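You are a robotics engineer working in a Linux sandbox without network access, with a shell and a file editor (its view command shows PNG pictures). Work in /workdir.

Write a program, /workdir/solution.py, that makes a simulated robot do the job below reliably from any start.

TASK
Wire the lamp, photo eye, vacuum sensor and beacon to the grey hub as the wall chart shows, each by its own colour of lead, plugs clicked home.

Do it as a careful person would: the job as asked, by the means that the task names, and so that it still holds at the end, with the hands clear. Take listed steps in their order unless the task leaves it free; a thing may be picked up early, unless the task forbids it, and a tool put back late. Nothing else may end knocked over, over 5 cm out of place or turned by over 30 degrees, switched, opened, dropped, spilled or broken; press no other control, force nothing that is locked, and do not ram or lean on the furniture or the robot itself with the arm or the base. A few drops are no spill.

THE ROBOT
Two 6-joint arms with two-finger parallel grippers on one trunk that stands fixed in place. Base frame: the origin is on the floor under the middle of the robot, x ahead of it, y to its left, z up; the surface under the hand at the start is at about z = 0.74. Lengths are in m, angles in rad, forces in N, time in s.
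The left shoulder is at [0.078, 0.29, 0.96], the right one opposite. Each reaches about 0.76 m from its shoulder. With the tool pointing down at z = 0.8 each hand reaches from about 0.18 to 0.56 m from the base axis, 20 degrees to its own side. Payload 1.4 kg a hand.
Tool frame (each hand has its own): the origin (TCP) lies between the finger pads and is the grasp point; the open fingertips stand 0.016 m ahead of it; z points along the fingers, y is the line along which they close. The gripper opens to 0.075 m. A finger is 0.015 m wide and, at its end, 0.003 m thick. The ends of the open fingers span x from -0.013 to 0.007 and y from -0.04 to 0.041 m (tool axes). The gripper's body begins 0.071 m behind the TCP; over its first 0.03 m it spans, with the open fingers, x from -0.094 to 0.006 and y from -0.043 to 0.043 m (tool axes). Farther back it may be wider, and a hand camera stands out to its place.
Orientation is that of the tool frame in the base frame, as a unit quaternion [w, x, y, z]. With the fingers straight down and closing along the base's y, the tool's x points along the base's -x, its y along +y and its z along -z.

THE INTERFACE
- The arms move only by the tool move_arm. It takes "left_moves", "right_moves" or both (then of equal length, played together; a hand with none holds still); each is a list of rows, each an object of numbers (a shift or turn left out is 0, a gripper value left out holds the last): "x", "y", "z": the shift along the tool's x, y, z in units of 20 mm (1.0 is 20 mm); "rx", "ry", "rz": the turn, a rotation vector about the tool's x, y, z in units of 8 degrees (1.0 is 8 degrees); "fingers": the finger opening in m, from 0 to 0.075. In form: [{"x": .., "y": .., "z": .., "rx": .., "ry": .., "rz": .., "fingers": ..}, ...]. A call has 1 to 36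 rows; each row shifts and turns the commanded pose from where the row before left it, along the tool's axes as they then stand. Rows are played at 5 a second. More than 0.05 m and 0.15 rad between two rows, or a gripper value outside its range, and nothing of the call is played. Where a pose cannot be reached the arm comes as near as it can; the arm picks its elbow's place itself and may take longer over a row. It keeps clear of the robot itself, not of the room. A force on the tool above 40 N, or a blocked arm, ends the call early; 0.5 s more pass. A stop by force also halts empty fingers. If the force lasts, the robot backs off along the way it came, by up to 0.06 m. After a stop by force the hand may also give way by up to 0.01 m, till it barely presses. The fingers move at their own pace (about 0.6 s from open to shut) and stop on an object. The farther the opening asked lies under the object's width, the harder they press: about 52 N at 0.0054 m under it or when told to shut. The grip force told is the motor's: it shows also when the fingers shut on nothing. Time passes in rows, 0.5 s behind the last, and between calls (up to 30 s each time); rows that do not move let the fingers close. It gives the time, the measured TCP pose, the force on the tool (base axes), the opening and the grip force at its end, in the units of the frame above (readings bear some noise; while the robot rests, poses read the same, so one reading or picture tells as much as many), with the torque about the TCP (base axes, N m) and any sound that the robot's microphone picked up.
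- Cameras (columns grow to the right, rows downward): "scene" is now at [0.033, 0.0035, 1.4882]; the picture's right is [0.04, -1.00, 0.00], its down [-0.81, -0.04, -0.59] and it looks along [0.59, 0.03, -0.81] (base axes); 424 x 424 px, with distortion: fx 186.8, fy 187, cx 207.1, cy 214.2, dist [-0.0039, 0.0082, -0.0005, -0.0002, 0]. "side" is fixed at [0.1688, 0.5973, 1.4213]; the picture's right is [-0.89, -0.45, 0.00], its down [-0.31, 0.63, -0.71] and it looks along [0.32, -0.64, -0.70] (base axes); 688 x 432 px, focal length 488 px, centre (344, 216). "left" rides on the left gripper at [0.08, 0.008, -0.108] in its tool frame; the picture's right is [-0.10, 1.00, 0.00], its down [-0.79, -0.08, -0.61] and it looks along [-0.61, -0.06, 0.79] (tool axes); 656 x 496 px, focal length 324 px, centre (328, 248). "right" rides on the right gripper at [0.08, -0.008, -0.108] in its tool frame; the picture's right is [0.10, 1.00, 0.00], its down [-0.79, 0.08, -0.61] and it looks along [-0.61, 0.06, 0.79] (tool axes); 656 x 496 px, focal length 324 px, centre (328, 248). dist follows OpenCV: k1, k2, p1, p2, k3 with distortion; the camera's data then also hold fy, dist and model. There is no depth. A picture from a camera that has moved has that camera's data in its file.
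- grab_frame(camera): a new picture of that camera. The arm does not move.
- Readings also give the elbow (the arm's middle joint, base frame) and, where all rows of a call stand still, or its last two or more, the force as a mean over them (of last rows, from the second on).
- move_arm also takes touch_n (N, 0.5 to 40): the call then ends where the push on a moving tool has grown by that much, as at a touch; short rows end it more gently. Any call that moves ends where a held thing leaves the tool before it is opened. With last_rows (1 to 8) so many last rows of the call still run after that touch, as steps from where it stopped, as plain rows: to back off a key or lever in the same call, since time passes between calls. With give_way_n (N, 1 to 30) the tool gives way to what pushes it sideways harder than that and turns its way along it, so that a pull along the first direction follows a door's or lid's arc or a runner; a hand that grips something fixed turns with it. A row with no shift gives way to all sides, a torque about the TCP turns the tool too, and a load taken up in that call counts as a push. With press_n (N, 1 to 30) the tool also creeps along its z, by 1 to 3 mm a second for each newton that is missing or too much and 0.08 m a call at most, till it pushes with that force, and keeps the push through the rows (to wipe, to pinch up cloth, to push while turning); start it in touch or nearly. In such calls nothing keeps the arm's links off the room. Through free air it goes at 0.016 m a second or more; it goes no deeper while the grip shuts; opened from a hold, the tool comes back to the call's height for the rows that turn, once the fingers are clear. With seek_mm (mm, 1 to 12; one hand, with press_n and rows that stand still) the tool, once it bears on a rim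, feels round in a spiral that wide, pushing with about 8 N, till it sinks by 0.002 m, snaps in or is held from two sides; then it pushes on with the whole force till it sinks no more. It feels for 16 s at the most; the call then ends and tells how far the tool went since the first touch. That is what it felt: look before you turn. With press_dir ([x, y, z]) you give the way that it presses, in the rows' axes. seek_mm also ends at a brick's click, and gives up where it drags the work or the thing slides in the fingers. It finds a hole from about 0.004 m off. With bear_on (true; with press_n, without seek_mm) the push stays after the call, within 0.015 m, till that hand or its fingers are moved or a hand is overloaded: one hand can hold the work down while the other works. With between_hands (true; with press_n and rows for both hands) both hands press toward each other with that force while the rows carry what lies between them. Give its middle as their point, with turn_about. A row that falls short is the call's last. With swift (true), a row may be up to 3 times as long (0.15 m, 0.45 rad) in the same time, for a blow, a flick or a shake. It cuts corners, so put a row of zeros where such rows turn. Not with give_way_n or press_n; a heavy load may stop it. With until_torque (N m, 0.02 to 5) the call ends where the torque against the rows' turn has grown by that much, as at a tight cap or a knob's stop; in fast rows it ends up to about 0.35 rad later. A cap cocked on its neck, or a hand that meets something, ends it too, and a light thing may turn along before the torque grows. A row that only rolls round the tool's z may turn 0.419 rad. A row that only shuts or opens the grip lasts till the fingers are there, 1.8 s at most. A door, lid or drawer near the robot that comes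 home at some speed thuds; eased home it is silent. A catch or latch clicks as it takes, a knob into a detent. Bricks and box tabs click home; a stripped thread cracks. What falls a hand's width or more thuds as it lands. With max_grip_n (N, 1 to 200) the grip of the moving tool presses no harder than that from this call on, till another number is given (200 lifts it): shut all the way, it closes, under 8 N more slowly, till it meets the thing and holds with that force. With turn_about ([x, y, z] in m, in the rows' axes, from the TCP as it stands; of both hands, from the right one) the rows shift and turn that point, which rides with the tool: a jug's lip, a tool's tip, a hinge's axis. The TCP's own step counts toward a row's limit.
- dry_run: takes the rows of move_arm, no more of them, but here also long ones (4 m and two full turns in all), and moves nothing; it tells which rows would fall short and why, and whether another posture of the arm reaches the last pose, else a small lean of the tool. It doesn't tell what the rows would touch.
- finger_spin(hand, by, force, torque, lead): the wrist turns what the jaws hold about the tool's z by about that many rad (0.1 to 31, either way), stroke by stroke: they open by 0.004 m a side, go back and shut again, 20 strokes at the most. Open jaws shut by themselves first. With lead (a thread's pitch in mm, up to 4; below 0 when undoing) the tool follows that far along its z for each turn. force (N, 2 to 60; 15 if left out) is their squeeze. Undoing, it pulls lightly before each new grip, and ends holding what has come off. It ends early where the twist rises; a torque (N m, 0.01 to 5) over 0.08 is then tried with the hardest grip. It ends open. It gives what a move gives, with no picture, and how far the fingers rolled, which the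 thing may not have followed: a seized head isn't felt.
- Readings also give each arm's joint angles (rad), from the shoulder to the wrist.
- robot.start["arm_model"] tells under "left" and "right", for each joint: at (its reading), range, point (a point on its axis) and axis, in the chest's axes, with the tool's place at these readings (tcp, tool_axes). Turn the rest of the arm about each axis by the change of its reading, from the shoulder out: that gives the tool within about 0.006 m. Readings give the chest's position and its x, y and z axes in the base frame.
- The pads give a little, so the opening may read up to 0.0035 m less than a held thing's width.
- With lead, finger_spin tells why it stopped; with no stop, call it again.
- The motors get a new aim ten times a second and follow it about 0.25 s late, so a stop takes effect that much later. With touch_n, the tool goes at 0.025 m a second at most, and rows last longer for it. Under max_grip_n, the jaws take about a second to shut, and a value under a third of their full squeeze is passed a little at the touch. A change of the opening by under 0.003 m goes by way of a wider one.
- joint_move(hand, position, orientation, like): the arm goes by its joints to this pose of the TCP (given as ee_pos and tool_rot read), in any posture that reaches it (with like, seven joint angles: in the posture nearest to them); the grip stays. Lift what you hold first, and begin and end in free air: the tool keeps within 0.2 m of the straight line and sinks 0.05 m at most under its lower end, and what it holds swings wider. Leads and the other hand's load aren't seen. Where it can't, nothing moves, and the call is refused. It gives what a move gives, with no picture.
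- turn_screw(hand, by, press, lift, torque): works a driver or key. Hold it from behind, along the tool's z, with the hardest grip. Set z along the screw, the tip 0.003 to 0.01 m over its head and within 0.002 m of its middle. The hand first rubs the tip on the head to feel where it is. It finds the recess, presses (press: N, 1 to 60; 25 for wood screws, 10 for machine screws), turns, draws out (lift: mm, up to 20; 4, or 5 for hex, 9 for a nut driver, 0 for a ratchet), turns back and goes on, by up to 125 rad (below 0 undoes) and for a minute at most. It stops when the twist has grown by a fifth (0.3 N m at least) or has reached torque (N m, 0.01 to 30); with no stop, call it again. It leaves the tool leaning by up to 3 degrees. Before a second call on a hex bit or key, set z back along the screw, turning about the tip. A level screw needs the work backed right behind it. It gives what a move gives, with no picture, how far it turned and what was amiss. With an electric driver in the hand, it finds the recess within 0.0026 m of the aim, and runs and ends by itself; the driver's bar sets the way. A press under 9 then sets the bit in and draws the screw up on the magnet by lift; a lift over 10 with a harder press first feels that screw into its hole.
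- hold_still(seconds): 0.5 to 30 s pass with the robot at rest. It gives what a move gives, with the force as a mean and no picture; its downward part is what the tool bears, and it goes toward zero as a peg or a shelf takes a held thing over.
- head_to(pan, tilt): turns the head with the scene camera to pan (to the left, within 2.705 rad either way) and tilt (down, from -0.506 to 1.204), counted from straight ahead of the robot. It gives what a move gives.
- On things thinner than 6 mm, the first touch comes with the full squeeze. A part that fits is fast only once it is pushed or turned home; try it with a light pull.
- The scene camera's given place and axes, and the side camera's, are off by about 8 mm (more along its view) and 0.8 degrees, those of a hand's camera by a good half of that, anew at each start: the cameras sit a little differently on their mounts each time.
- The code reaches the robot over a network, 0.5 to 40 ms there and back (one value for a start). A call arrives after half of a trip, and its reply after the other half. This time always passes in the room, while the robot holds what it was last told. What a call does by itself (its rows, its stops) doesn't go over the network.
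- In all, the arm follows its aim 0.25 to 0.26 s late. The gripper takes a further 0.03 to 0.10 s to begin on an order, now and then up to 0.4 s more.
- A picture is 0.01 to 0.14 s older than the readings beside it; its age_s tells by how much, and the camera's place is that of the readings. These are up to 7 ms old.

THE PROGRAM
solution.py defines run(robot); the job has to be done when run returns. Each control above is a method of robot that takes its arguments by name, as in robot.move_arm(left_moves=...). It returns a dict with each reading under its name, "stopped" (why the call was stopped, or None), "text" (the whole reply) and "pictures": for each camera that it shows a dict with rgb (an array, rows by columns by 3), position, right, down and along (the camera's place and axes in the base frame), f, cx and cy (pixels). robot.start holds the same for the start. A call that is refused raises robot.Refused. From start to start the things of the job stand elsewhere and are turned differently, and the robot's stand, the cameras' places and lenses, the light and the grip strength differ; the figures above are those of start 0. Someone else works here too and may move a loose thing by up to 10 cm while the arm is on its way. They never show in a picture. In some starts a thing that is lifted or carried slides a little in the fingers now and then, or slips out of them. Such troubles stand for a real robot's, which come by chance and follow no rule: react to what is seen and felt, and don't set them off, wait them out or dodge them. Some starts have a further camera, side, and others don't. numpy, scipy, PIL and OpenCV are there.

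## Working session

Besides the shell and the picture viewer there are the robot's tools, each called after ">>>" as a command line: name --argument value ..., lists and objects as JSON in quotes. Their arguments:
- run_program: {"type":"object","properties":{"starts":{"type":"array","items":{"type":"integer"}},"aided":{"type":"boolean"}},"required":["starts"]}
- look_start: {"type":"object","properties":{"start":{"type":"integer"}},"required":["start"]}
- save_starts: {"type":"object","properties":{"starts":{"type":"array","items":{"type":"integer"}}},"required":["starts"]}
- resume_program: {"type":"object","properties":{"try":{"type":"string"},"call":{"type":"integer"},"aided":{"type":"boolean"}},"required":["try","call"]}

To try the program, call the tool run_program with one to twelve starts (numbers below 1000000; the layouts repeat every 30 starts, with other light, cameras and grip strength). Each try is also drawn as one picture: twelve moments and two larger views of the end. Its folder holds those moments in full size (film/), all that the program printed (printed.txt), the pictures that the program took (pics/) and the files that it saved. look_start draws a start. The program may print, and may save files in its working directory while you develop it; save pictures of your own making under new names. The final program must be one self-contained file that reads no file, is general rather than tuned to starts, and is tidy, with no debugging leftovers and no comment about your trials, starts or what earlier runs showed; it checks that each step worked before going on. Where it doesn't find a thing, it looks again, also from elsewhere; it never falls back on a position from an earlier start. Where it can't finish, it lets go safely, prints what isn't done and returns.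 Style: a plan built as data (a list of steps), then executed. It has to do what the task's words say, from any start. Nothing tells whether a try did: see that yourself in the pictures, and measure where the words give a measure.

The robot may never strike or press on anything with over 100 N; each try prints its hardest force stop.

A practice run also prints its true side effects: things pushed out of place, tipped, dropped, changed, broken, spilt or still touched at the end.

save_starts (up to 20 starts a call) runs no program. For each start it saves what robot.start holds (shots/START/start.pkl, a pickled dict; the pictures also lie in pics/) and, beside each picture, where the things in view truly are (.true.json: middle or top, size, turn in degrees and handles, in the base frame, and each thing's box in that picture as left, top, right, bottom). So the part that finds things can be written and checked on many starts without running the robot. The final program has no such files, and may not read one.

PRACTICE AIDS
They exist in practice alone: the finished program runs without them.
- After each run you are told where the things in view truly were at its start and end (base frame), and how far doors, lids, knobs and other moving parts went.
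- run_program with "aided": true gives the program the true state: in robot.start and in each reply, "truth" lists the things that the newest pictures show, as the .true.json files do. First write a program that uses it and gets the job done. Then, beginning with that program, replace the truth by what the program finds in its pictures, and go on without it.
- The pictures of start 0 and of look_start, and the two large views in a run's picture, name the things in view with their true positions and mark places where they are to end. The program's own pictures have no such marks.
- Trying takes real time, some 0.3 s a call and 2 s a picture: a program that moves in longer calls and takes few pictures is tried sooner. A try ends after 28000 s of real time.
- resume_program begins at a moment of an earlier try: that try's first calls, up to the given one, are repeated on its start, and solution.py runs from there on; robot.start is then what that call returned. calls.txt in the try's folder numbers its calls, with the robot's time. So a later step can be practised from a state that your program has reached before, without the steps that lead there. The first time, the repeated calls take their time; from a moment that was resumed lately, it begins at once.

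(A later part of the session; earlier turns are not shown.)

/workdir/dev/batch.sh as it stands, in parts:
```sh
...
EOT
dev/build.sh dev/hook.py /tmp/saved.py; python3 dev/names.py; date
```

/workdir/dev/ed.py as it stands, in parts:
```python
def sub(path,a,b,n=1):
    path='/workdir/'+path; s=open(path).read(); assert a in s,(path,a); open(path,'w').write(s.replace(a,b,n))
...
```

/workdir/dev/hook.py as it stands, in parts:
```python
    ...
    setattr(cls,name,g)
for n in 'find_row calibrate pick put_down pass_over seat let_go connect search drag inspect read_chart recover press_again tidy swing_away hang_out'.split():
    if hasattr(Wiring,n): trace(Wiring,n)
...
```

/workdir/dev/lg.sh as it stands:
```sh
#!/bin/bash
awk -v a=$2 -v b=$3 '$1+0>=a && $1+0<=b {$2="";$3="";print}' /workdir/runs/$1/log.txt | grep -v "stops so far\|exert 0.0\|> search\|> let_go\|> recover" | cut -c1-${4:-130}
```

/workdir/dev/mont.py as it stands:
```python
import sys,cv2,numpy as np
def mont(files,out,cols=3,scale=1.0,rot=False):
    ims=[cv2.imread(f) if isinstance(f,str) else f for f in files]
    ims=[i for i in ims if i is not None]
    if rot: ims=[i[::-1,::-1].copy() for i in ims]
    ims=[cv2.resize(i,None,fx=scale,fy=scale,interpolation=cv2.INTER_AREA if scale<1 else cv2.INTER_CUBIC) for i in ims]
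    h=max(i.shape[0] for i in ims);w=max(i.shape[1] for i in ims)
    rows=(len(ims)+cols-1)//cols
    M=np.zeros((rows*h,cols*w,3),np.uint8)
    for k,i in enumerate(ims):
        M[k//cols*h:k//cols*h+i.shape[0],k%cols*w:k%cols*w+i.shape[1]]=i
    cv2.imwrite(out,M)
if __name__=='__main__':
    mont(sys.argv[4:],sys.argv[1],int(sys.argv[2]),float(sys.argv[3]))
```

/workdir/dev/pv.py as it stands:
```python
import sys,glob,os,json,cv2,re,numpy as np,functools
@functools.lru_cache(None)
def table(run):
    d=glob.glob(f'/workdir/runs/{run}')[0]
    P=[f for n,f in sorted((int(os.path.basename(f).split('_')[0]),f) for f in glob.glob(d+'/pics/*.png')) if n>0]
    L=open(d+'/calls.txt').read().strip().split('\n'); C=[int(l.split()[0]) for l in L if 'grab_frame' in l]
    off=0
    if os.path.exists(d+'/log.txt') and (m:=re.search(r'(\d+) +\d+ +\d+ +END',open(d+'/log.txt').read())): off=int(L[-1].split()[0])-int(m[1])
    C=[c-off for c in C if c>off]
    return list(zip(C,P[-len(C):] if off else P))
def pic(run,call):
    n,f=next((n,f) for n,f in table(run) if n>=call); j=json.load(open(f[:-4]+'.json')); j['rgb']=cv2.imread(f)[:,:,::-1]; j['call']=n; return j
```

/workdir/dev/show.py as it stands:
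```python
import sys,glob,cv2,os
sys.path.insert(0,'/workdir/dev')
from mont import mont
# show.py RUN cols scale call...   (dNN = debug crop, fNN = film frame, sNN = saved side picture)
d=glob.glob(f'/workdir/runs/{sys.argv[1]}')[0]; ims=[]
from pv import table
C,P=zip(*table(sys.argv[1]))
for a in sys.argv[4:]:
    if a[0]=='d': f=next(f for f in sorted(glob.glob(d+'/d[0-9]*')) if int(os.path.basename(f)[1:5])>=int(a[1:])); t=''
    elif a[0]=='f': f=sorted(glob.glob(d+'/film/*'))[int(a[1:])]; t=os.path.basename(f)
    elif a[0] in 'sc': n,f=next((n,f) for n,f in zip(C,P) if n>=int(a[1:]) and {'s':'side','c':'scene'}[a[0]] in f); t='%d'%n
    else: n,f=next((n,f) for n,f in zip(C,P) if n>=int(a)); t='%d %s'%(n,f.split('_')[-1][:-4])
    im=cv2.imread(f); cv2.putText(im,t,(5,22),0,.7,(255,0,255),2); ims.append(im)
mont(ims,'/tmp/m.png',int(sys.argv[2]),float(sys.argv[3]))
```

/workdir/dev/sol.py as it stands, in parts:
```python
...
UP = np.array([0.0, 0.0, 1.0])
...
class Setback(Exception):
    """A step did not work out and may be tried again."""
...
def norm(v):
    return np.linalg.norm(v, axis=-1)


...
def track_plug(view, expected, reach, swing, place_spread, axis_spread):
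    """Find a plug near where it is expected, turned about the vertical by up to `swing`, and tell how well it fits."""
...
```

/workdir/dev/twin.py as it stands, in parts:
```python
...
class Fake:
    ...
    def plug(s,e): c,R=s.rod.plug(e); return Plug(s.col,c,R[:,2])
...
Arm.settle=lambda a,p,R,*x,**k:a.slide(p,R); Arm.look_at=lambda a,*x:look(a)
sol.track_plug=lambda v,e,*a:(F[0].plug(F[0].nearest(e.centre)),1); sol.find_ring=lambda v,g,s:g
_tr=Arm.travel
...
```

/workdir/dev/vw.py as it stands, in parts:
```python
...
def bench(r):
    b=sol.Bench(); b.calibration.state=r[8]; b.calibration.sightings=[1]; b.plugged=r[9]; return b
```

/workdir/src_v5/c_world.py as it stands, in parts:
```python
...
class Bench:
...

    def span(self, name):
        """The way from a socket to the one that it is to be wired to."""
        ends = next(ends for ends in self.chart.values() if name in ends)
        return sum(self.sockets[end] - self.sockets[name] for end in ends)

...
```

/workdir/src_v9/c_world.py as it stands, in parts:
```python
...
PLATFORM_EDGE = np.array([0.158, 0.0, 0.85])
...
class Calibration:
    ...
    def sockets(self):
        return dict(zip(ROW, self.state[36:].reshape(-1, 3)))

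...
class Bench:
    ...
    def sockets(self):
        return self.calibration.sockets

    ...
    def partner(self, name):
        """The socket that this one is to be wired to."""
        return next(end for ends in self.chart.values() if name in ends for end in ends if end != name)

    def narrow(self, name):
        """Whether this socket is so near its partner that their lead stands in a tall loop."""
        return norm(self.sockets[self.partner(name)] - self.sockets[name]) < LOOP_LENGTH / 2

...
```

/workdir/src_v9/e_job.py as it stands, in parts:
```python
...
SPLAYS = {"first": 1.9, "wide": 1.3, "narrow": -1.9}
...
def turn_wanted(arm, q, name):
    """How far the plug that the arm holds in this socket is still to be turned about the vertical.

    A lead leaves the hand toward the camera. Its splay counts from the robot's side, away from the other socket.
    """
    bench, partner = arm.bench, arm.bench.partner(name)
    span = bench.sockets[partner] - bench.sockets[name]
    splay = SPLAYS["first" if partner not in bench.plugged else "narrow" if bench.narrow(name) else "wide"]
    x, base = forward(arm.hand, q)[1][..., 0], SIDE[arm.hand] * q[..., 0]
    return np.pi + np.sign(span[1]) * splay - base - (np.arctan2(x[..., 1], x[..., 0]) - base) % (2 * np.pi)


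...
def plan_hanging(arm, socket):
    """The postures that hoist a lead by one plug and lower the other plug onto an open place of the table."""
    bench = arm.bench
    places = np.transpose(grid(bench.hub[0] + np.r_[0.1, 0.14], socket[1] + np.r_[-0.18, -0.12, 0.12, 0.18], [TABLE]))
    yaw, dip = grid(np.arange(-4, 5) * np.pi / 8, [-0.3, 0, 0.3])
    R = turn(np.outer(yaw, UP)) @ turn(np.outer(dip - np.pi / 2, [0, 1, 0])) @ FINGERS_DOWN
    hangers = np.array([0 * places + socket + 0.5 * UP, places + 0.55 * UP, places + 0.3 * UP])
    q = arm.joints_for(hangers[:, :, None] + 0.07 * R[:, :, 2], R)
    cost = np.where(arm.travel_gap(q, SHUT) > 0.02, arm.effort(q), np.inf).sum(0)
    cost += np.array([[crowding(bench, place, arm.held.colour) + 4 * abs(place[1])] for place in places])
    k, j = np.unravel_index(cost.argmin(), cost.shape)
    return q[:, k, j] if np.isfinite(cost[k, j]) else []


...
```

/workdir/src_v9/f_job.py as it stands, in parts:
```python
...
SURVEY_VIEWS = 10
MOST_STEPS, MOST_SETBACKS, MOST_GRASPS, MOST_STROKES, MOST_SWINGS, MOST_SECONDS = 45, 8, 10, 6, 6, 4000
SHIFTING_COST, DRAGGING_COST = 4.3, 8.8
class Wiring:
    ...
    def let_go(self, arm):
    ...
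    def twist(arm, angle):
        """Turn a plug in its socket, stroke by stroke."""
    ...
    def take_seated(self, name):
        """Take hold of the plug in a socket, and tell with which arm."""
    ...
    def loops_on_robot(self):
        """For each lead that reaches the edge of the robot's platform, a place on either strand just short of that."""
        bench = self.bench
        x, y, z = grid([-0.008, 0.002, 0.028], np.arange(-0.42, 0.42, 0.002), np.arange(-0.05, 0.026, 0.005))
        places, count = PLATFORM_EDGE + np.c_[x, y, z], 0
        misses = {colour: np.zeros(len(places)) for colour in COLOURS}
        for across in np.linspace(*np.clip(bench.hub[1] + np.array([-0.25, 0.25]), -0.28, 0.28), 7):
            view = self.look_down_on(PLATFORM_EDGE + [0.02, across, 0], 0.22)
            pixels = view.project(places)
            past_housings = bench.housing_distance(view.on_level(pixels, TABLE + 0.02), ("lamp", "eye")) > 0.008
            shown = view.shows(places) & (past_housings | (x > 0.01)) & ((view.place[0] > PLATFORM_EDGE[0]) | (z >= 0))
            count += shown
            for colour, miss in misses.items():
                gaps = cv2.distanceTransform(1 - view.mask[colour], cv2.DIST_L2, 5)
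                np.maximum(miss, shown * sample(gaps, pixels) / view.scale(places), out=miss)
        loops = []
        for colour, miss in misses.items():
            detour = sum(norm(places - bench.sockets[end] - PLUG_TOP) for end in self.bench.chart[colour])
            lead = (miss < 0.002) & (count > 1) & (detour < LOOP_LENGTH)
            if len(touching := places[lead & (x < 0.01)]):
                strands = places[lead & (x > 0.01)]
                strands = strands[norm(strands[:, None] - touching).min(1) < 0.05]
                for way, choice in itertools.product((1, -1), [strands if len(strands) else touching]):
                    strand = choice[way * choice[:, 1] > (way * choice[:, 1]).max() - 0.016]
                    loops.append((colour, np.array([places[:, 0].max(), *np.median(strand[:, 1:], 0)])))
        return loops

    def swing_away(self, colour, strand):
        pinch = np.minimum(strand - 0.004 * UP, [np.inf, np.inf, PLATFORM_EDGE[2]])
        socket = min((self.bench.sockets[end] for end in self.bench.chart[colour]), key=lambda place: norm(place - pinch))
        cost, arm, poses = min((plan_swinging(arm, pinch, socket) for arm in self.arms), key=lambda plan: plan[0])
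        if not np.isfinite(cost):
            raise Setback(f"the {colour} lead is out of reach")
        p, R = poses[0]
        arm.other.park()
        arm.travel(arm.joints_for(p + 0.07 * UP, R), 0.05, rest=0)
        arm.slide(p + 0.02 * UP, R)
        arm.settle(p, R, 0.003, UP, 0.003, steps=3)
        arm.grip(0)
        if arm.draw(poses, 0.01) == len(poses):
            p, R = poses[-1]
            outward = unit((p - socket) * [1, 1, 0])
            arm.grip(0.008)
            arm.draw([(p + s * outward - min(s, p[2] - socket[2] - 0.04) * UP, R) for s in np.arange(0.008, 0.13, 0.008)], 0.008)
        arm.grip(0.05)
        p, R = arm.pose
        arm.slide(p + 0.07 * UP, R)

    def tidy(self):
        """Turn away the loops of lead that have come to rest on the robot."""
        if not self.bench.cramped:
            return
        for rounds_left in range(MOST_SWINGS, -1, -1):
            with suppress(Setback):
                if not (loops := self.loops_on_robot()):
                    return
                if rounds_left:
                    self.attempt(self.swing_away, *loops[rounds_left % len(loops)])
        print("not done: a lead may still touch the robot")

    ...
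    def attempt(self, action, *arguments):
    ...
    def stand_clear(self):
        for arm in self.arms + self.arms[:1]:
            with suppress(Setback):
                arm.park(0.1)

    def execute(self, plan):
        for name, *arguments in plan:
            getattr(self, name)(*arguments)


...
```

View /tmp/m.png

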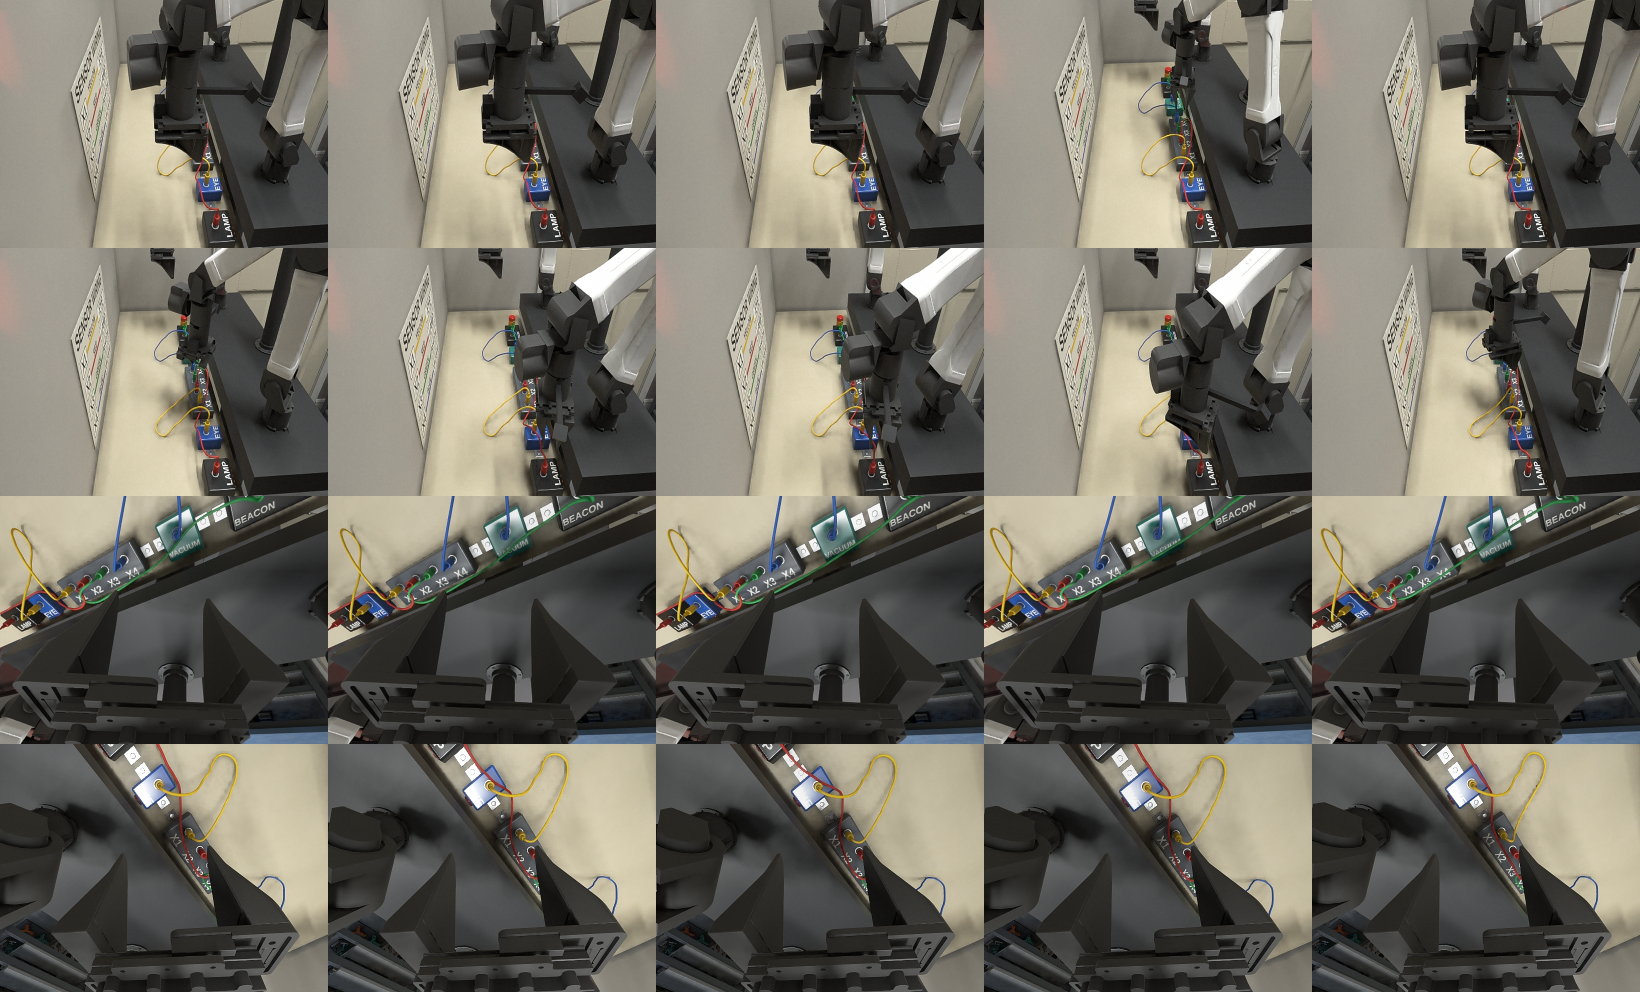

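```bash
cd /workdir; for f in runs/03[3-9]*/log.txt runs/04[0-5]*/log.txt; do n=$(grep -c "> tidy" $f); [ $n -gt 0 ] && { r=$(echo $f | cut -d/ -f2); s=${r##*start}; echo "$r L$((s%30)) swings $(grep -c '> swing_away' $f) $(grep 'on robot' $f | sed 's/.*on robot//; s/array//g; s/[][(), ]\+/ /g' | cut -c1-48 | tr '\n' '|' | cut -c1-200)"; }; done; grep -n "PLATFORM\b\|PLATFORM_EDGE =\|LOOP_LENGTH.*=\|PLUG_TOP.*=" src/a_core.py src/c_world.py | head
```

```text
037_start32 L2 swings 0 
037_start33 L3 swings 0 |
037_start37 L7 swings 0 |
037_start45 L15 swings 0 |
037_start49 L19 swings 0 
037_start51 L21 swings 0 ||
037_start53 L23 swings 0 |
037_start56 L26 swings 0 |
037_start64 L4 swings 0 |
037_start71 L11 swings 0 |
037_start77 L17 swings 0 |
037_start91 L1 swings 6  'yellow' 186. 48. 870. 'yellow' 186. 48. 870. | 'yellow' 186. 140. 868. 'yellow' 186. 40. 865. | 'yellow' 186. 134. 865. 'yellow' 186. 134. 865.| 'yellow' 186. 142. 835. 'yellow' 186. 24. 870. | 'yel
040_start101 L11 swings 0 |
040_start107 L17 swings 0 |
040_start121 L1 swings 6  'red' 186. 136. 810. 'red' 186. 92. 820. | 'red' 186. 136. 810. 'red' 186. 94. 825. | 'red' 186. 136. 810. 'red' 186. 92. 822. | 'red' 186. 136. 810. 'red' 186. 92. 820. | 'red' 186. 136. 810. 'red' 
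040_start151 L1 swings 6  'red' 186. 111. 812. 'red' 186. 70. 810. | 'red' 186. 108. 815. 'red' 186. 68. 815. | 'red' 186. 110. 815. 'red' 186. 67. 815. | 'red' 186. 110. 812. 'red' 186. 68. 815. | 'red' 186. 110. 810. 'red' 
040_start36 L6 swings 0 |
040_start40 L10 swings 0 
040_start42 L12 swings 0 |
040_start63 L3 swings 0 |
040_start67 L7 swings 0 |
040_start81 L21 swings 1  'yellow' 186. 94. 812. 'yellow' 186. 94. 812. ||
040_start88 L28 swings 0 
040_start89 L29 swings 0 |
042_start180 L0 swings 0 |
042_start185 L5 swings 0 |
042_start188 L8 swings 0 |
042_start189 L9 swings 0 |
042_start193 L13 swings 0 |
042_start194 L14 swings 0 
042_start196 L16 swings 0 |
042_start198 L18 swings 0 |
042_start200 L20 swings 0 ||
042_start202 L22 swings 0 
042_start204 L24 swings 0 
042_start205 L25 swings 0 
045_start211 L1 swings 0 |
045_start220 L10 swings 0 
045_start221 L11 swings 0 |
045_start222 L12 swings 0 |
045_start223 L13 swings 0 |
045_start227 L17 swings 6  'green' 186. -36. 835. 'green' 186. -86. 830. | 'green' 186. -40. 815. 'green' 186. -90. 815. | 'green' 186. -38. 815. 'green' 186. -90. 815. | 'green' 186. -38. 815. 'green' 186. -92. 815. | 'green'
045_start230 L20 swings 0 |
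045_start231 L21 swings 0 |
045_start232 L22 swings 0 
045_start235 L25 swings 0 
045_start237 L27 swings 0 |
045_start239 L29 swings 0 |
src/a_core.py:23:SEATED, PLUG_TOP = PIN_END - PIN_LENGTH, 0.048 * UP
src/c_world.py:13:PLATFORM_EDGE = np.array([0.158, 0.0, 0.85])
src/c_world.py:14:PLATFORM = ([-0.3, -0.445, 0.785], PLATFORM_EDGE + [0.005, 0.445, 0.008])
src/c_world.py:17:LEAD_REACH, LOOP_LENGTH = 0.29, 0.37
src/c_world.py:171:        gaps = [box_distance(points, *PLATFORM), box_distance(points, *HEAD_POLE)]
```

```bash
cd /workdir/dev; cat ed.py; cat > e.py <<'E'
from ed import *
f='src/f_job.py'
sub(f,'''        """For each lead that reaches the edge of the robot's platform, a place on either strand just short of that."""''',
'''        """Of each lead that reaches the robot's platform, either socket and a place on its strand just short of that."""''')
sub(f,'''                for way, choice in itertools.product((1, -1), [strands if len(strands) else touching]):
                    strand = choice[way * choice[:, 1] > (way * choice[:, 1]).max() - 0.016]
                    loops.append((colour, np.array([places[:, 0].max(), *np.median(strand[:, 1:], 0)])))
''','''                strands = strands if len(strands) else touching
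                for name in bench.chart[colour][::-1]:
                    outward = strands[:, 1] * np.sign(bench.span(name)[1])
                    strand = strands[outward < outward.min() + 0.016]
                    loops.append((name, np.array([places[:, 0].max(), *np.median(strand[:, 1:], 0)])))
''')
sub(f,'''    def swing_away(self, colour, strand):
        pinch = np.minimum(strand - 0.004 * UP, [np.inf, np.inf, PLATFORM_EDGE[2]])
        socket = min((self.bench.sockets[end] for end in self.bench.chart[colour]), key=lambda place: norm(place - pinch))
''','''    def wind_away(self, name):
        """Turn a seated plug so that its lead leans toward the wall."""
        arm = self.take_seated(name)
        self.twist(arm, -1.5 * np.sign(self.bench.span(name)[1]))
        arm.held = None
        self.let_go(arm)

    def swing_away(self, name, strand):
        """Pinch a strand of a tall loop and lead it round its plug."""
        pinch = np.minimum(strand - 0.004 * UP, [np.inf, np.inf, PLATFORM_EDGE[2]])
        socket = min((self.bench.sockets[end] for end in (name, self.bench.partner(name))), key=lambda end: norm(end - pinch))
''')
sub(f,'''raise Setback(f"the {colour} lead is out of reach")''','''raise Setback(f"the lead in {name} is out of reach")''')
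sub(f,'''        for rounds_left in range(MOST_SWINGS, -1, -1):
            with suppress(Setback):
                if not (loops := self.loops_on_robot()):
                    return
                if rounds_left:
                    self.attempt(self.swing_away, *loops[rounds_left % len(loops)])
''','''        for count in range(MOST_TIDYINGS + 1):
            with suppress(Setback):
                if not (loops := self.loops_on_robot()):
                    return
                name, strand = loops[count % len(loops)]
                remedy = (self.swing_away, name, strand) if self.bench.narrow(name) and count % 3 < 2 else (self.wind_away, name)
                if count < MOST_TIDYINGS:
                    self.attempt(*remedy)
''')
sub(f,'MOST_STROKES, MOST_SWINGS, MOST_SECONDS = 45, 8, 10, 6, 6, 4000','MOST_STROKES, MOST_TIDYINGS, MOST_SECONDS = 45, 8, 10, 6, 8, 4000')
sub('src/c_world.py','''    def narrow(self, name):''','''    def span(self, name):
        return self.sockets[self.partner(name)] - self.sockets[name]

    def narrow(self, name):''')
sub('src/c_world.py','norm(self.sockets[self.partner(name)] - self.sockets[name])','norm(self.span(name))')
sub('src/e_job.py','''    bench, partner = arm.bench, arm.bench.partner(name)
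    span = bench.sockets[partner] - bench.sockets[name]
    splay = SPLAYS["first" if partner not in''','''    bench = arm.bench
    splay = SPLAYS["first" if bench.partner(name) not in''')
sub('src/e_job.py','np.sign(span[1]) * splay','np.sign(bench.span(name)[1]) * splay')
sub('dev/twin.py','sol.find_ring=lambda v,g,s:g','sol.find_ring=lambda v,g,s:g; sol.find_offered=lambda v,e:sol.track_plug(v,e)')
sub('dev/hook.py','swing_away hang_out','swing_away wind_away hang_out')
E
python3 e.py; python3 mkres.py 045_start227 486 "exp(job)"; cat >> /tmp/saved.py <<'E'
def exp(job):
    job.bench.plugged['X4']='blue'
    for a in job.arms: a.astray=True
    job.execute([("tidy",),("secure",True)]); job.stand_clear()
E
cd ..; dev/build.sh dev/hook.py dev/resume.py /tmp/saved.py;  dev/lg.sh 047_start227 115 135 140; dev/lg.sh 045_start220 225 470 150 | grep -v "exert\|held [lr]" | head -150
```

```text
def sub(path,a,b,n=1):
    path='/workdir/'+path; s=open(path).read(); assert a in s,(path,a); open(path,'w').write(s.replace(a,b,n))
def between(path,a,b,new):
    path='/workdir/'+path; s=open(path).read(); i=s.index(a); j=s.index(b,i) if b else len(s); open(path,'w').write(s[:i]+new+s[j:])
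123   fit share 0.58 moved [ 1. -0.4 -3.3]
226   TEXT ['heard: snap']
230   > connect yellow X1 eye
230   > pick yellow {'X1': 0, 'eye': 0.8}
231   anchor left lag 8.7 moved [ 0.1 -0.2 0.2]
233   seen yy [ 0.485 -0.004 0.745] yaw 96 [0.529 0.003 0.746] yaw 97
233   grasp right cost 4.1 s 17.5 open 21 a -90 roll -8 [ 0.485 -0.004 0.745]
237   fit share 1.00 moved [ 2.3 3.6 -0.4]
247   > pick yellow {'X1': 0, 'eye': 0.8}
249   seen yyb [0.501 0.012 0.751] yaw 95 [0.547 0.018 0.752] yaw 94
251   fit share 0.41 moved [-14.3 -4.7 -0.9]
251   > pick yellow {'X1': 0, 'eye': 0.8}
253   seen yyb [0.532 0.001 0.745] yaw 96 [ 0.487 -0.005 0.746] yaw 96
255   fit share 0.95 moved [-0.7 1.7 -1.6]
255   grasp right cost 4.7 s 17.5 open 27 a -90 roll -24 [0.531 0.003 0.743]
258   fit share 1.00 moved [-1.3 2.3 1. ]
265   > pick yellow {'X1': 0, 'eye': 0.8}
267   seen yyggbb [ 0.485 -0.002 0.744] yaw 96 [0.53 0.004 0.744] yaw 97
270   fit share 1.00 moved [ 0.1 -1.9 1.5]
270   grasp left cost 6.7 s 3.0 open 27 a 115 roll 0 [ 0.485 -0.004 0.746]
273   fit share 0.81 moved [ 0.1 0. -2.6]
279   grip left w 12.9 F [-3.6 2.7 3.7] at [0.481 0.003 0.755] z [ 0.04 -0.42 -0.91]
281   fit share 0.38 moved [ 0. -0.6 1.5]
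281   fit share 0.50 moved [-0.2 -0.1 1.1] SLID
281   > put_down left {'X1': 0, 'eye': 0.8}
286   > pick yellow {'X1': 0, 'eye': 0.8}
288   seen yy [0.494 0.054 0.744] yaw 111 [ 0.487 -0.037 0.746] yaw -177
291   fit share 1.00 moved [ 0.5 2.4 -1.5]
291   grasp right cost 5.1 s -6.0 open 27 a 115 roll 0 [ 0.487 -0.035 0.745]
294   fit share 0.54 moved [ 0.4 -0.8 0.1]
296   > pick yellow {'X1': 0, 'eye': 0.8}
298   seen yybb [0.494 0.055 0.743] yaw 112 [ 0.488 -0.036 0.745] yaw -176
298   grasp right cost 6.4 s 3.0 open 27 a -55 roll -8 [0.494 0.055 0.743]
301   fit share 0.94 moved [ 0.8 -0.4 0.7]
307   grip right w 12.9 F [-2.3 -2.8 4.9] at [0.493 0.051 0.757] z [-0.11 0.58 -0.81]
309   fit share 0.88 moved [-1. 1. 3.]
309   > put_down right {'X1': 0, 'eye': 0.8}
314   > pick yellow {'X1': 0, 'eye': 0.8}
316   seen yybb [ 0.475 -0.134 0.745] yaw 144 [ 0.506 -0.103 0.746] yaw 124
316   grasp right cost 5.7 s 17.5 open 21 a -90 roll 0 [ 0.506 -0.103 0.746]
319   fit share 1.00 moved [ 0.7 -0.8 -1. ]
323   grip right w 12.9 F [-1.6 -0.5 1.3] at [ 0.499 -0.09 0.758] z [ 0. -0. -1.]
325   fit share 1.00 moved [-0.1 -0.3 0.6]
325   > pass_over right [0.146 0.681 1.397 0.955 0.932 1.753] -0.003 0.000 [-0.866 0.321 -0.383]
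327   fit share 1.00 moved [-0. -0.2 1. ]
331   fit share 1.00 moved [-2.5 2. 0.3]
335   grip left w 12.9 F [-2.7 1.8 0.2] at [ 0.491 -0.069 0.921] z [ 0.02 -0.79 -0.61]
338   > seat left X1 .
342   fit share 1.00 moved [-1.3 -0.4 1.3]
344   fit share 1.00 moved [-1.2 -0.3 1.1]
349   TEXT ['heard: snap']
353   > pick yellow {'eye': 0.8}
354   anchor left lag 9.3 moved [0.5 0. 0.1]
357   seen yb [ 0.613 -0.098 0.745] yaw -61
359   fit share 0.95 moved [ 0.6 -3.2 -1.5]
359   grasp right cost 2.2 s 17.5 open 27 a 111 roll 24 [ 0.613 -0.101 0.743]
362   fit share 0.88 moved [1.6 0.6 0.6]
373   > pick yellow {'eye': 0.8}
375   seen y [ 0.615 -0.1 0.745] yaw -63
377   fit share 1.00 moved [ 1.3 -0.2 -1.5]
377   grasp right cost 4.9 s 14.5 open 27 a -90 roll 24 [ 0.616 -0.1 0.743]
380   fit share 0.95 moved [-1.3 2. -0.2]
391   > pick yellow {'eye': 0.8}
393   seen y [ 0.622 -0.099 0.747] yaw -63
395   fit share 1.00 moved [-6.2 -1.2 -2.8]
395   grasp right cost 7.6 s 17.5 open 27 a -90 roll 24 [ 0.616 -0.1 0.744]
398   fit share 0.95 moved [-1.3 2.1 -1.1]
407   > pick yellow {'eye': 0.8}
409   seen y [ 0.616 -0.099 0.745] yaw -63
409   > drag yellow
411   seen y [ 0.615 -0.097 0.744] yaw -63
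411   grasp right cost 2.8 s 0.0 open 22 a 90 roll -16 [ 0.604 -0.076 0.744]
420   grip right w 6.1 F [-1.5 -0.2 2.2] at [ 0.603 -0.075 0.756] z [ 0.27 0.1 -0.96]
425   draw [-1.3 3.4 9.1] right 5 of 5 at [ 0.511 -0.01 0.795] x [-0.34 0.94 0. ] F [ 2.8 1. -0.8]
429   > pick yellow {'eye': 0.8}
431   seen y [ 0.503 -0.099 0.743] yaw -98
433   fit share 0.00 moved [0. 0. 0.]
433   > pick yellow {'eye': 0.8}
435   seen ybb [ 0.457 -0.103 0.746] yaw -111
435   > drag yellow
437   seen y [ 0.456 -0.103 0.747] yaw -111
437   grasp right cost 4.1 s 0.0 open 22 a -70 roll 8 [ 0.488 -0.035 0.744]
445   grip right w 2.4 F [-2.1 -1.4 2.2] at [ 0.491 -0.038 0.757] z [ 0.07 0.37 -0.93]
450   draw [-0.2 -1.2 -3.3] right 5 of 5 at [ 0.535 -0.085 0.832] x [-0.51 -0.79 -0.34] F [-1.6 -0.3 0.1]
454   > pick yellow {'eye': 0.8}
456   seen y [ 0.518 -0.129 0.752] yaw -106
458   fit share 0.41 moved [-12.6 -4.7 -3.7]
458   > pick yellow {'eye': 0.8}
460   seen yb [ 0.504 -0.14 0.745] yaw -107
462   fit share 1.00 moved [ 0.1 -2.6 -1.5]
462   grasp right cost 1.1 s 17.5 open 27 a 111 roll 0 [ 0.504 -0.142 0.744]
465   fit share 0.88 moved [-0.2 0.8 0.6]
```

>>> resume_program --try "045_start227" --call 486

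```text
start 227: the program ran to its end; ended at 731 s after 63 calls; force stops 0; side effects: none; picture: runs/048_start227/film.png
truly, at the start (base frame, m): yellow lead middle [0.291, -0.187, 0.742]; yellow plug middle [0.341, -0.064, 0.747], turned -27.0 degrees; yellow plug middle [0.301, -0.05, 0.747], turned -76.0 degrees; red lead middle [0.317, 0.305, 0.742]; red plug middle [0.343, 0.172, 0.747], turned 23.0 degrees; red plug middle [0.3, 0.173, 0.747], turned 28.0 degrees; green lead middle [0.345, 0.178, 0.743]; green plug middle [0.33, 0.039, 0.747], turned -10.0 degrees; green plug middle [0.293, 0.059, 0.747], turned -9.0 degrees; blue lead middle [0.444, -0.15, 0.742]; blue plug middle [0.453, -0.015, 0.747], turned -8.0 degrees; blue plug middle [0.411, -0.019, 0.747], turned -164.0 degrees
truly, at the end (base frame, m): yellow lead middle [0.29, 0.176, 0.805]; yellow plug middle [0.225, 0.255, 0.797], turned 0.0 degrees; yellow plug middle [0.225, 0.145, 0.788], turned 105.0 degrees; red lead middle [0.23, 0.22, 0.818]; red plug middle [0.225, 0.094, 0.789], turned 109.0 degrees; red plug middle [0.225, 0.37, 0.796], turned -90.0 degrees; green lead middle [0.21, -0.071, 0.812]; green plug middle [0.225, -0.238, 0.786], turned -132.0 degrees; green plug middle [0.225, 0.046, 0.788], turned 147.0 degrees; blue lead middle [0.292, -0.096, 0.813]; blue plug middle [0.225, -0.004, 0.789], turned 51.0 degrees; blue plug middle [0.225, -0.12, 0.792], turned 89.0 degrees
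```

```bash
cd /workdir; r=$(ls runs | tail -1); echo $r; dev/lg.sh $r 0 400 140 | grep  "setback\|TEXT\|> \|on robot"
```

```text
048_start227
0   > tidy
17   on robot ('beacon', array([186., -86., 828.])) ('X3', array([186., -36., 840.]))
17   > wind_away beacon
26   > twist right -86
54   on robot
54   > inspect
```

```bash
cd /workdir; grep -n "setback" runs/045_start220/log.txt | cut -c1-90 | head -40; awk '$1>=236 && $1<=410' runs/045_start220/settle.txt; cat dev/wr.py | head -30
```

```text
68:setback: the fingers have come down on something
114:setback: the fingers have come down on something
121:setback: the yellow plug is no longer where it was
129:setback: the fingers have come down on something
150:setback: the yellow plug is no longer where it was
193:setback: the fingers have come down on something
202:setback: the fingers have come down on something
211:setback: the fingers have come down on something
227:setback: the yellow plug is no longer where it was
242:setback: the yellow plug is no longer where it was
299:setback: the plug does not click home in eye
350:setback: the fingers did not close on the blue plug alone
488:setback: the plug does not click home in X3
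502:setback: the right hand is held back
237 1 2.0 13.6 1.4 -0.2
238 4 1.3 14.5 0.7 -0.3
242 1 11.0 5.3 1.5 -5.6
258 1 2.0 11.6 1.6 4.3
259 2 1.3 19.3 0.7 -0.7
261 1 11.0 5.8 0.8 -5.9
273 1 2.0 16.5 1.5 3.5
274 2 1.3 18.8 0.4 1.5
276 1 11.0 3.6 0.7 -2.7
301 1 2.0 12.6 1.2 3.4
302 2 1.3 19.0 0.9 0.1
304 1 11.0 4.9 0.8 -4.7
319 1 2.0 15.2 1.1 2.1
320 1 1.3 16.6 0.8 -1.5
321 1 11.0 6.6 1.3 -2.4
331 1 3.0 16.3 0.6 1.7
332 2 1.1 15.7 0.7 0.4
342 1 2.0 18.9 1.4 -1.1
344 1 0.7 7.5 0.3 -0.5
345 2 21.0 7.0 0.8 -2.8
362 2 2.0 12.8 1.6 0.2
364 5 1.3 16.1 1.4 -2.1
369 1 11.0 7.2 1.5 -6.4
380 2 2.0 13.1 1.0 3.8
382 5 1.3 18.8 1.2 -1.4
387 1 11.0 6.5 1.0 -6.3
398 3 2.0 9.8 2.0 4.1
401 2 1.3 19.2 0.8 -1.0
403 1 11.0 6.1 3.1 -7.6
import sys,numpy as np,sol
np.set_printoptions(precision=3,suppress=True,linewidth=160)
D=np.loadtxt(f'/workdir/runs/{sys.argv[1]}/wrench.txt')
for d in D[(D[:,0]>=int(sys.argv[2]))&(D[:,0]<=int(sys.argv[3]))]:
    h='left' if d[1]<0 else 'right'; p,R=sol.forward(h,d[[2,3,5,6,7,8]]); a=sol.forward(h,d[9:15])[0]
    print(int(d[0]),h[0],p,'z',R[:,2].round(2),'x',R[:,0].round(1),'aim-p',((a-p)*1000).round(),'F',d[15:18].round(),'w %.1f'%(d[21]*1000))
```

```bash
cd /workdir/dev; python3 wr.py 045_start220 236 245; python3 wr.py 045_start220 258 263;  python3 wr.py 045_start220 361 371; python3 wr.py 045_start220 380 389; python3 wr.py 045_start220 412 421; grep " cal " ../runs/045_start220/log.txt | cut -c1-160; python3 show.py 045_start220 3 0.7 233 237 258 357 362 380
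```

```text
236 r [ 0.477 -0.021  0.786] z [ 0.07 -0.03 -1.  ] x [ 0. -1.  0.] aim-p [-1. -2. -8.] F [-1. -0. -0.] w 21.1
238 r [ 0.479 -0.021  0.773] z [ 0.06 -0.05 -1.  ] x [ 0. -1.  0.] aim-p [-1.  1. -2.] F [-4. -4.  0.] w 21.1
239 r [ 0.486 -0.016  0.763] z [ 0.08 -0.03 -1.  ] x [ 0. -1.  0.] aim-p [-3. -2. -5.] F [ 4.  3. -0.] w 21.1
240 r [ 0.481 -0.021  0.757] z [ 0.07 -0.05 -1.  ] x [ 0. -1.  0.] aim-p [-0.  0.  5.] F [ 2.  2. -0.] w 21.1
241 r [ 0.48  -0.02   0.757] z [ 0.06 -0.05 -1.  ] x [ 0. -1.  0.] aim-p [-1.  0. -1.] F [-2. -0.  1.] w 21.1
242 r [ 0.483 -0.019  0.76 ] z [ 0.06 -0.04 -1.  ] x [ 0. -1.  0.] aim-p [-2. -0. -3.] F [-2. -2.  1.] w 21.1
243 r [ 0.483 -0.018  0.76 ] z [ 0.07 -0.04 -1.  ] x [ 0. -1.  0.] aim-p [-1.  0. -2.] F [-2. -0.  0.] w 21.1
244 r [ 0.485 -0.017  0.759] z [ 0.08 -0.04 -1.  ] x [ 0. -1.  0.] aim-p [-2. -0. -6.] F [-0.  1.  1.] w 21.1
245 r [ 0.486 -0.016  0.758] z [ 0.08 -0.03 -1.  ] x [ 0. -1.  0.] aim-p [-3. -1. -5.] F [ 0. -0.  1.] w 30.3
259 r [ 0.515 -0.017  0.77 ] z [ 0.35 -0.02 -0.94] x [ 0. -1.  0.] aim-p [-4. -2. -8.] F [0. 1. 1.] w 27.5
260 r [ 0.52  -0.017  0.754] z [ 0.34 -0.03 -0.94] x [ 0. -1.  0.] aim-p [ 2. -1. -7.] F [-4. -3.  1.] w 27.5
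261 r [ 0.523 -0.016  0.754] z [ 0.34 -0.03 -0.94] x [ 0. -1.  0.] aim-p [ 2. -1. -6.] F [-6. -3.  2.] w 27.5
262 r [ 0.523 -0.016  0.754] z [ 0.34 -0.03 -0.94] x [ 0. -1.  0.] aim-p [  2.  -2. -13.] F [-2.  1.  3.] w 27.5
263 r [ 0.523 -0.016  0.753] z [ 0.34 -0.03 -0.94] x [ 0. -1.  0.] aim-p [  2.  -2. -18.] F [-2.  0.  6.] w 27.5
361 r [ 0.604 -0.168  0.773] z [ 0.13  0.47 -0.87] x [ 0.5 -0.8 -0.4] aim-p [-2.  1. -8.] F [-1. -0.  1.] w 26.5
363 r [ 0.603 -0.167  0.761] z [ 0.12  0.48 -0.87] x [ 0.5 -0.8 -0.4] aim-p [ 1.  2. -3.] F [-6.  0.  1.] w 26.5
364 r [ 0.604 -0.166  0.761] z [ 0.12  0.48 -0.87] x [ 0.5 -0.8 -0.4] aim-p [ 1.  3. -1.] F [-5.  0.  0.] w 26.5
365 r [ 0.61  -0.156  0.752] z [ 0.12  0.48 -0.87] x [ 0.5 -0.8 -0.4] aim-p [-1.  3. -3.] F [-7.  0.  1.] w 26.5
366 r [ 0.612 -0.155  0.753] z [ 0.13  0.48 -0.87] x [ 0.5 -0.8 -0.4] aim-p [-2.  3.  2.] F [ 1. -1. -1.] w 26.5
367 r [ 0.611 -0.155  0.751] z [ 0.13  0.48 -0.87] x [ 0.5 -0.8 -0.4] aim-p [-3.  3.  1.] F [ 3. -0.  3.] w 26.5
368 r [ 0.611 -0.155  0.751] z [ 0.13  0.48 -0.87] x [ 0.5 -0.8 -0.4] aim-p [-5.  3.  1.] F [ 2. -0.  2.] w 26.5
369 r [ 0.611 -0.155  0.752] z [ 0.13  0.48 -0.87] x [ 0.5 -0.8 -0.4] aim-p [-6.  3.  1.] F [ 4. -0.  0.] w 26.5
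370 r [ 0.61  -0.155  0.75 ] z [ 0.13  0.47 -0.87] x [ 0.5 -0.8 -0.4] aim-p [ -9.   1. -12.] F [-4. -2.  3.] w 26.5
371 r [ 0.61  -0.155  0.75 ] z [ 0.13  0.48 -0.87] x [ 0.5 -0.8 -0.4] aim-p [ -9.   1. -17.] F [-4. -1.  4.] w 26.5
381 r [ 0.603 -0.15   0.768] z [ 0.3   0.17 -0.94] x [-0.4  0.9  0. ] aim-p [-3.  3. -6.] F [-2.  1.  1.] w 26.5
382 r [ 0.601 -0.149  0.766] z [ 0.29  0.17 -0.94] x [-0.4  0.9  0. ] aim-p [-4.  2. -5.] F [-1.  1.  1.] w 26.5
383 r [ 0.606 -0.146  0.751] z [ 0.28  0.17 -0.95] x [-0.4  0.9  0. ] aim-p [-1.  3. -5.] F [-7. -2.  2.] w 26.5
384 r [ 0.607 -0.145  0.752] z [ 0.27  0.17 -0.95] x [-0.4  0.9  0. ] aim-p [ 1.  3. -5.] F [-4. -1.  2.] w 26.5
385 r [ 0.613 -0.144  0.754] z [ 0.3   0.17 -0.94] x [-0.4  0.9  0. ] aim-p [-2.  3. -7.] F [-1. -0.  1.] w 26.5
386 r [ 0.611 -0.144  0.752] z [ 0.29  0.17 -0.94] x [-0.4  0.9  0. ] aim-p [-3.  1. -1.] F [-0. -0.  1.] w 26.5
387 r [ 0.61  -0.144  0.752] z [ 0.29  0.17 -0.94] x [-0.4  0.9  0. ] aim-p [-3.  1. -0.] F [ 4. -0.  2.] w 26.5
388 r [ 0.61  -0.145  0.751] z [ 0.29  0.17 -0.94] x [-0.4  0.9  0. ] aim-p [ -6.   1. -13.] F [ 1. -1.  4.] w 26.5
389 r [ 0.611 -0.145  0.752] z [ 0.29  0.17 -0.94] x [-0.4  0.9  0. ] aim-p [ -7.   1. -19.] F [-4. -0.  5.] w 26.5
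412 r [ 0.594 -0.113  0.84 ] z [ 0.2   0.08 -0.98] x [-0.2  1.   0. ] aim-p [ -5.   1. -11.] F [ 1.  0. -1.] w 22.4
413 r [ 0.591 -0.113  0.781] z [ 0.19  0.07 -0.98] x [-0.2  1.   0. ] aim-p [-2.  1. -8.] F [-1.  1.  2.] w 22.4
414 r [ 0.59  -0.112  0.772] z [ 0.19  0.08 -0.98] x [-0.3  1.   0. ] aim-p [ -3.   1. -10.] F [ 0. -0.  0.] w 22.4
415 r [ 0.594 -0.109  0.753] z [ 0.18  0.06 -0.98] x [-0.3  1.   0. ] aim-p [-1.  2. -6.] F [-2. -0.  0.] w 22.4
416 r [ 0.594 -0.11   0.751] z [ 0.18  0.06 -0.98] x [-0.3  1.   0. ] aim-p [ 0.  2. -3.] F [-3. -0.  3.] w 22.4
417 r [ 0.595 -0.109  0.752] z [ 0.18  0.06 -0.98] x [-0.3  1.   0. ] aim-p [-1.  2. -3.] F [2. 0. 0.] w 22.4
418 r [ 0.596 -0.109  0.752] z [ 0.19  0.07 -0.98] x [-0.3  1.   0. ] aim-p [-3.  1. -7.] F [0. 0. 1.] w 22.4
419 r [ 0.596 -0.109  0.75 ] z [ 0.18  0.07 -0.98] x [-0.3  1.   0. ] aim-p [ -3.   0. -10.] F [-3. -1.  2.] w 22.4
420 r [ 0.596 -0.108  0.75 ] z [ 0.19  0.07 -0.98] x [-0.3  1.   0. ] aim-p [ -3.   0. -10.] F [-2. -0.  2.] w 6.1
421 r [ 0.593 -0.111  0.784] z [ 0.16  0.06 -0.98] x [-0.3  1.   0. ] aim-p [ 3.  1. 14.] F [ 4.  0. -1.] w 6.1
  31    51    35  cal [ 1.  -1.3  0.6 -5.2  0.4 -2.3] [ 0.05 -0.    0.02  0.71 -0.21] [ 0.3  0.6 -0.3] [-0.19 -0.1  -0.02] hub [0.4372 0.1234 0.7723] [5, 4, 6, 
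  57    93    68  cal [-3.3  0.1  0.3  2.  -2.1 -4.1] [ 0.02 -0.05  0.64  0.37 -0.15] [ 0.5  0.2 -0.1] [ 0.26 -0.34  0.03] hub [0.4243 0.1367 0.7714] [5, 4, 6, 
 983  1422  1344  cal [-3.6 -0.3  0.6  2.1 -2.1 -4.2] [ 0.07 -0.06  0.59  0.86  0.25] [ 0.9  0.4 -0.6] [ 0.33 -0.39  0.03] hub [0.4233 0.1393 0.7705] [5, 4, 6, 
 983  1422  1344  cal [ 3.2 -0.8 -0.5 -4.6  0.4 -1.9] [ 0.08 -0.02  0.35  0.57 -0.2 ] [ 0.7 -0.4 -0.7] [-0.27 -0.25 -0.01] hub [0.4233 0.1393 0.7705] [5, 4, 6, 
```

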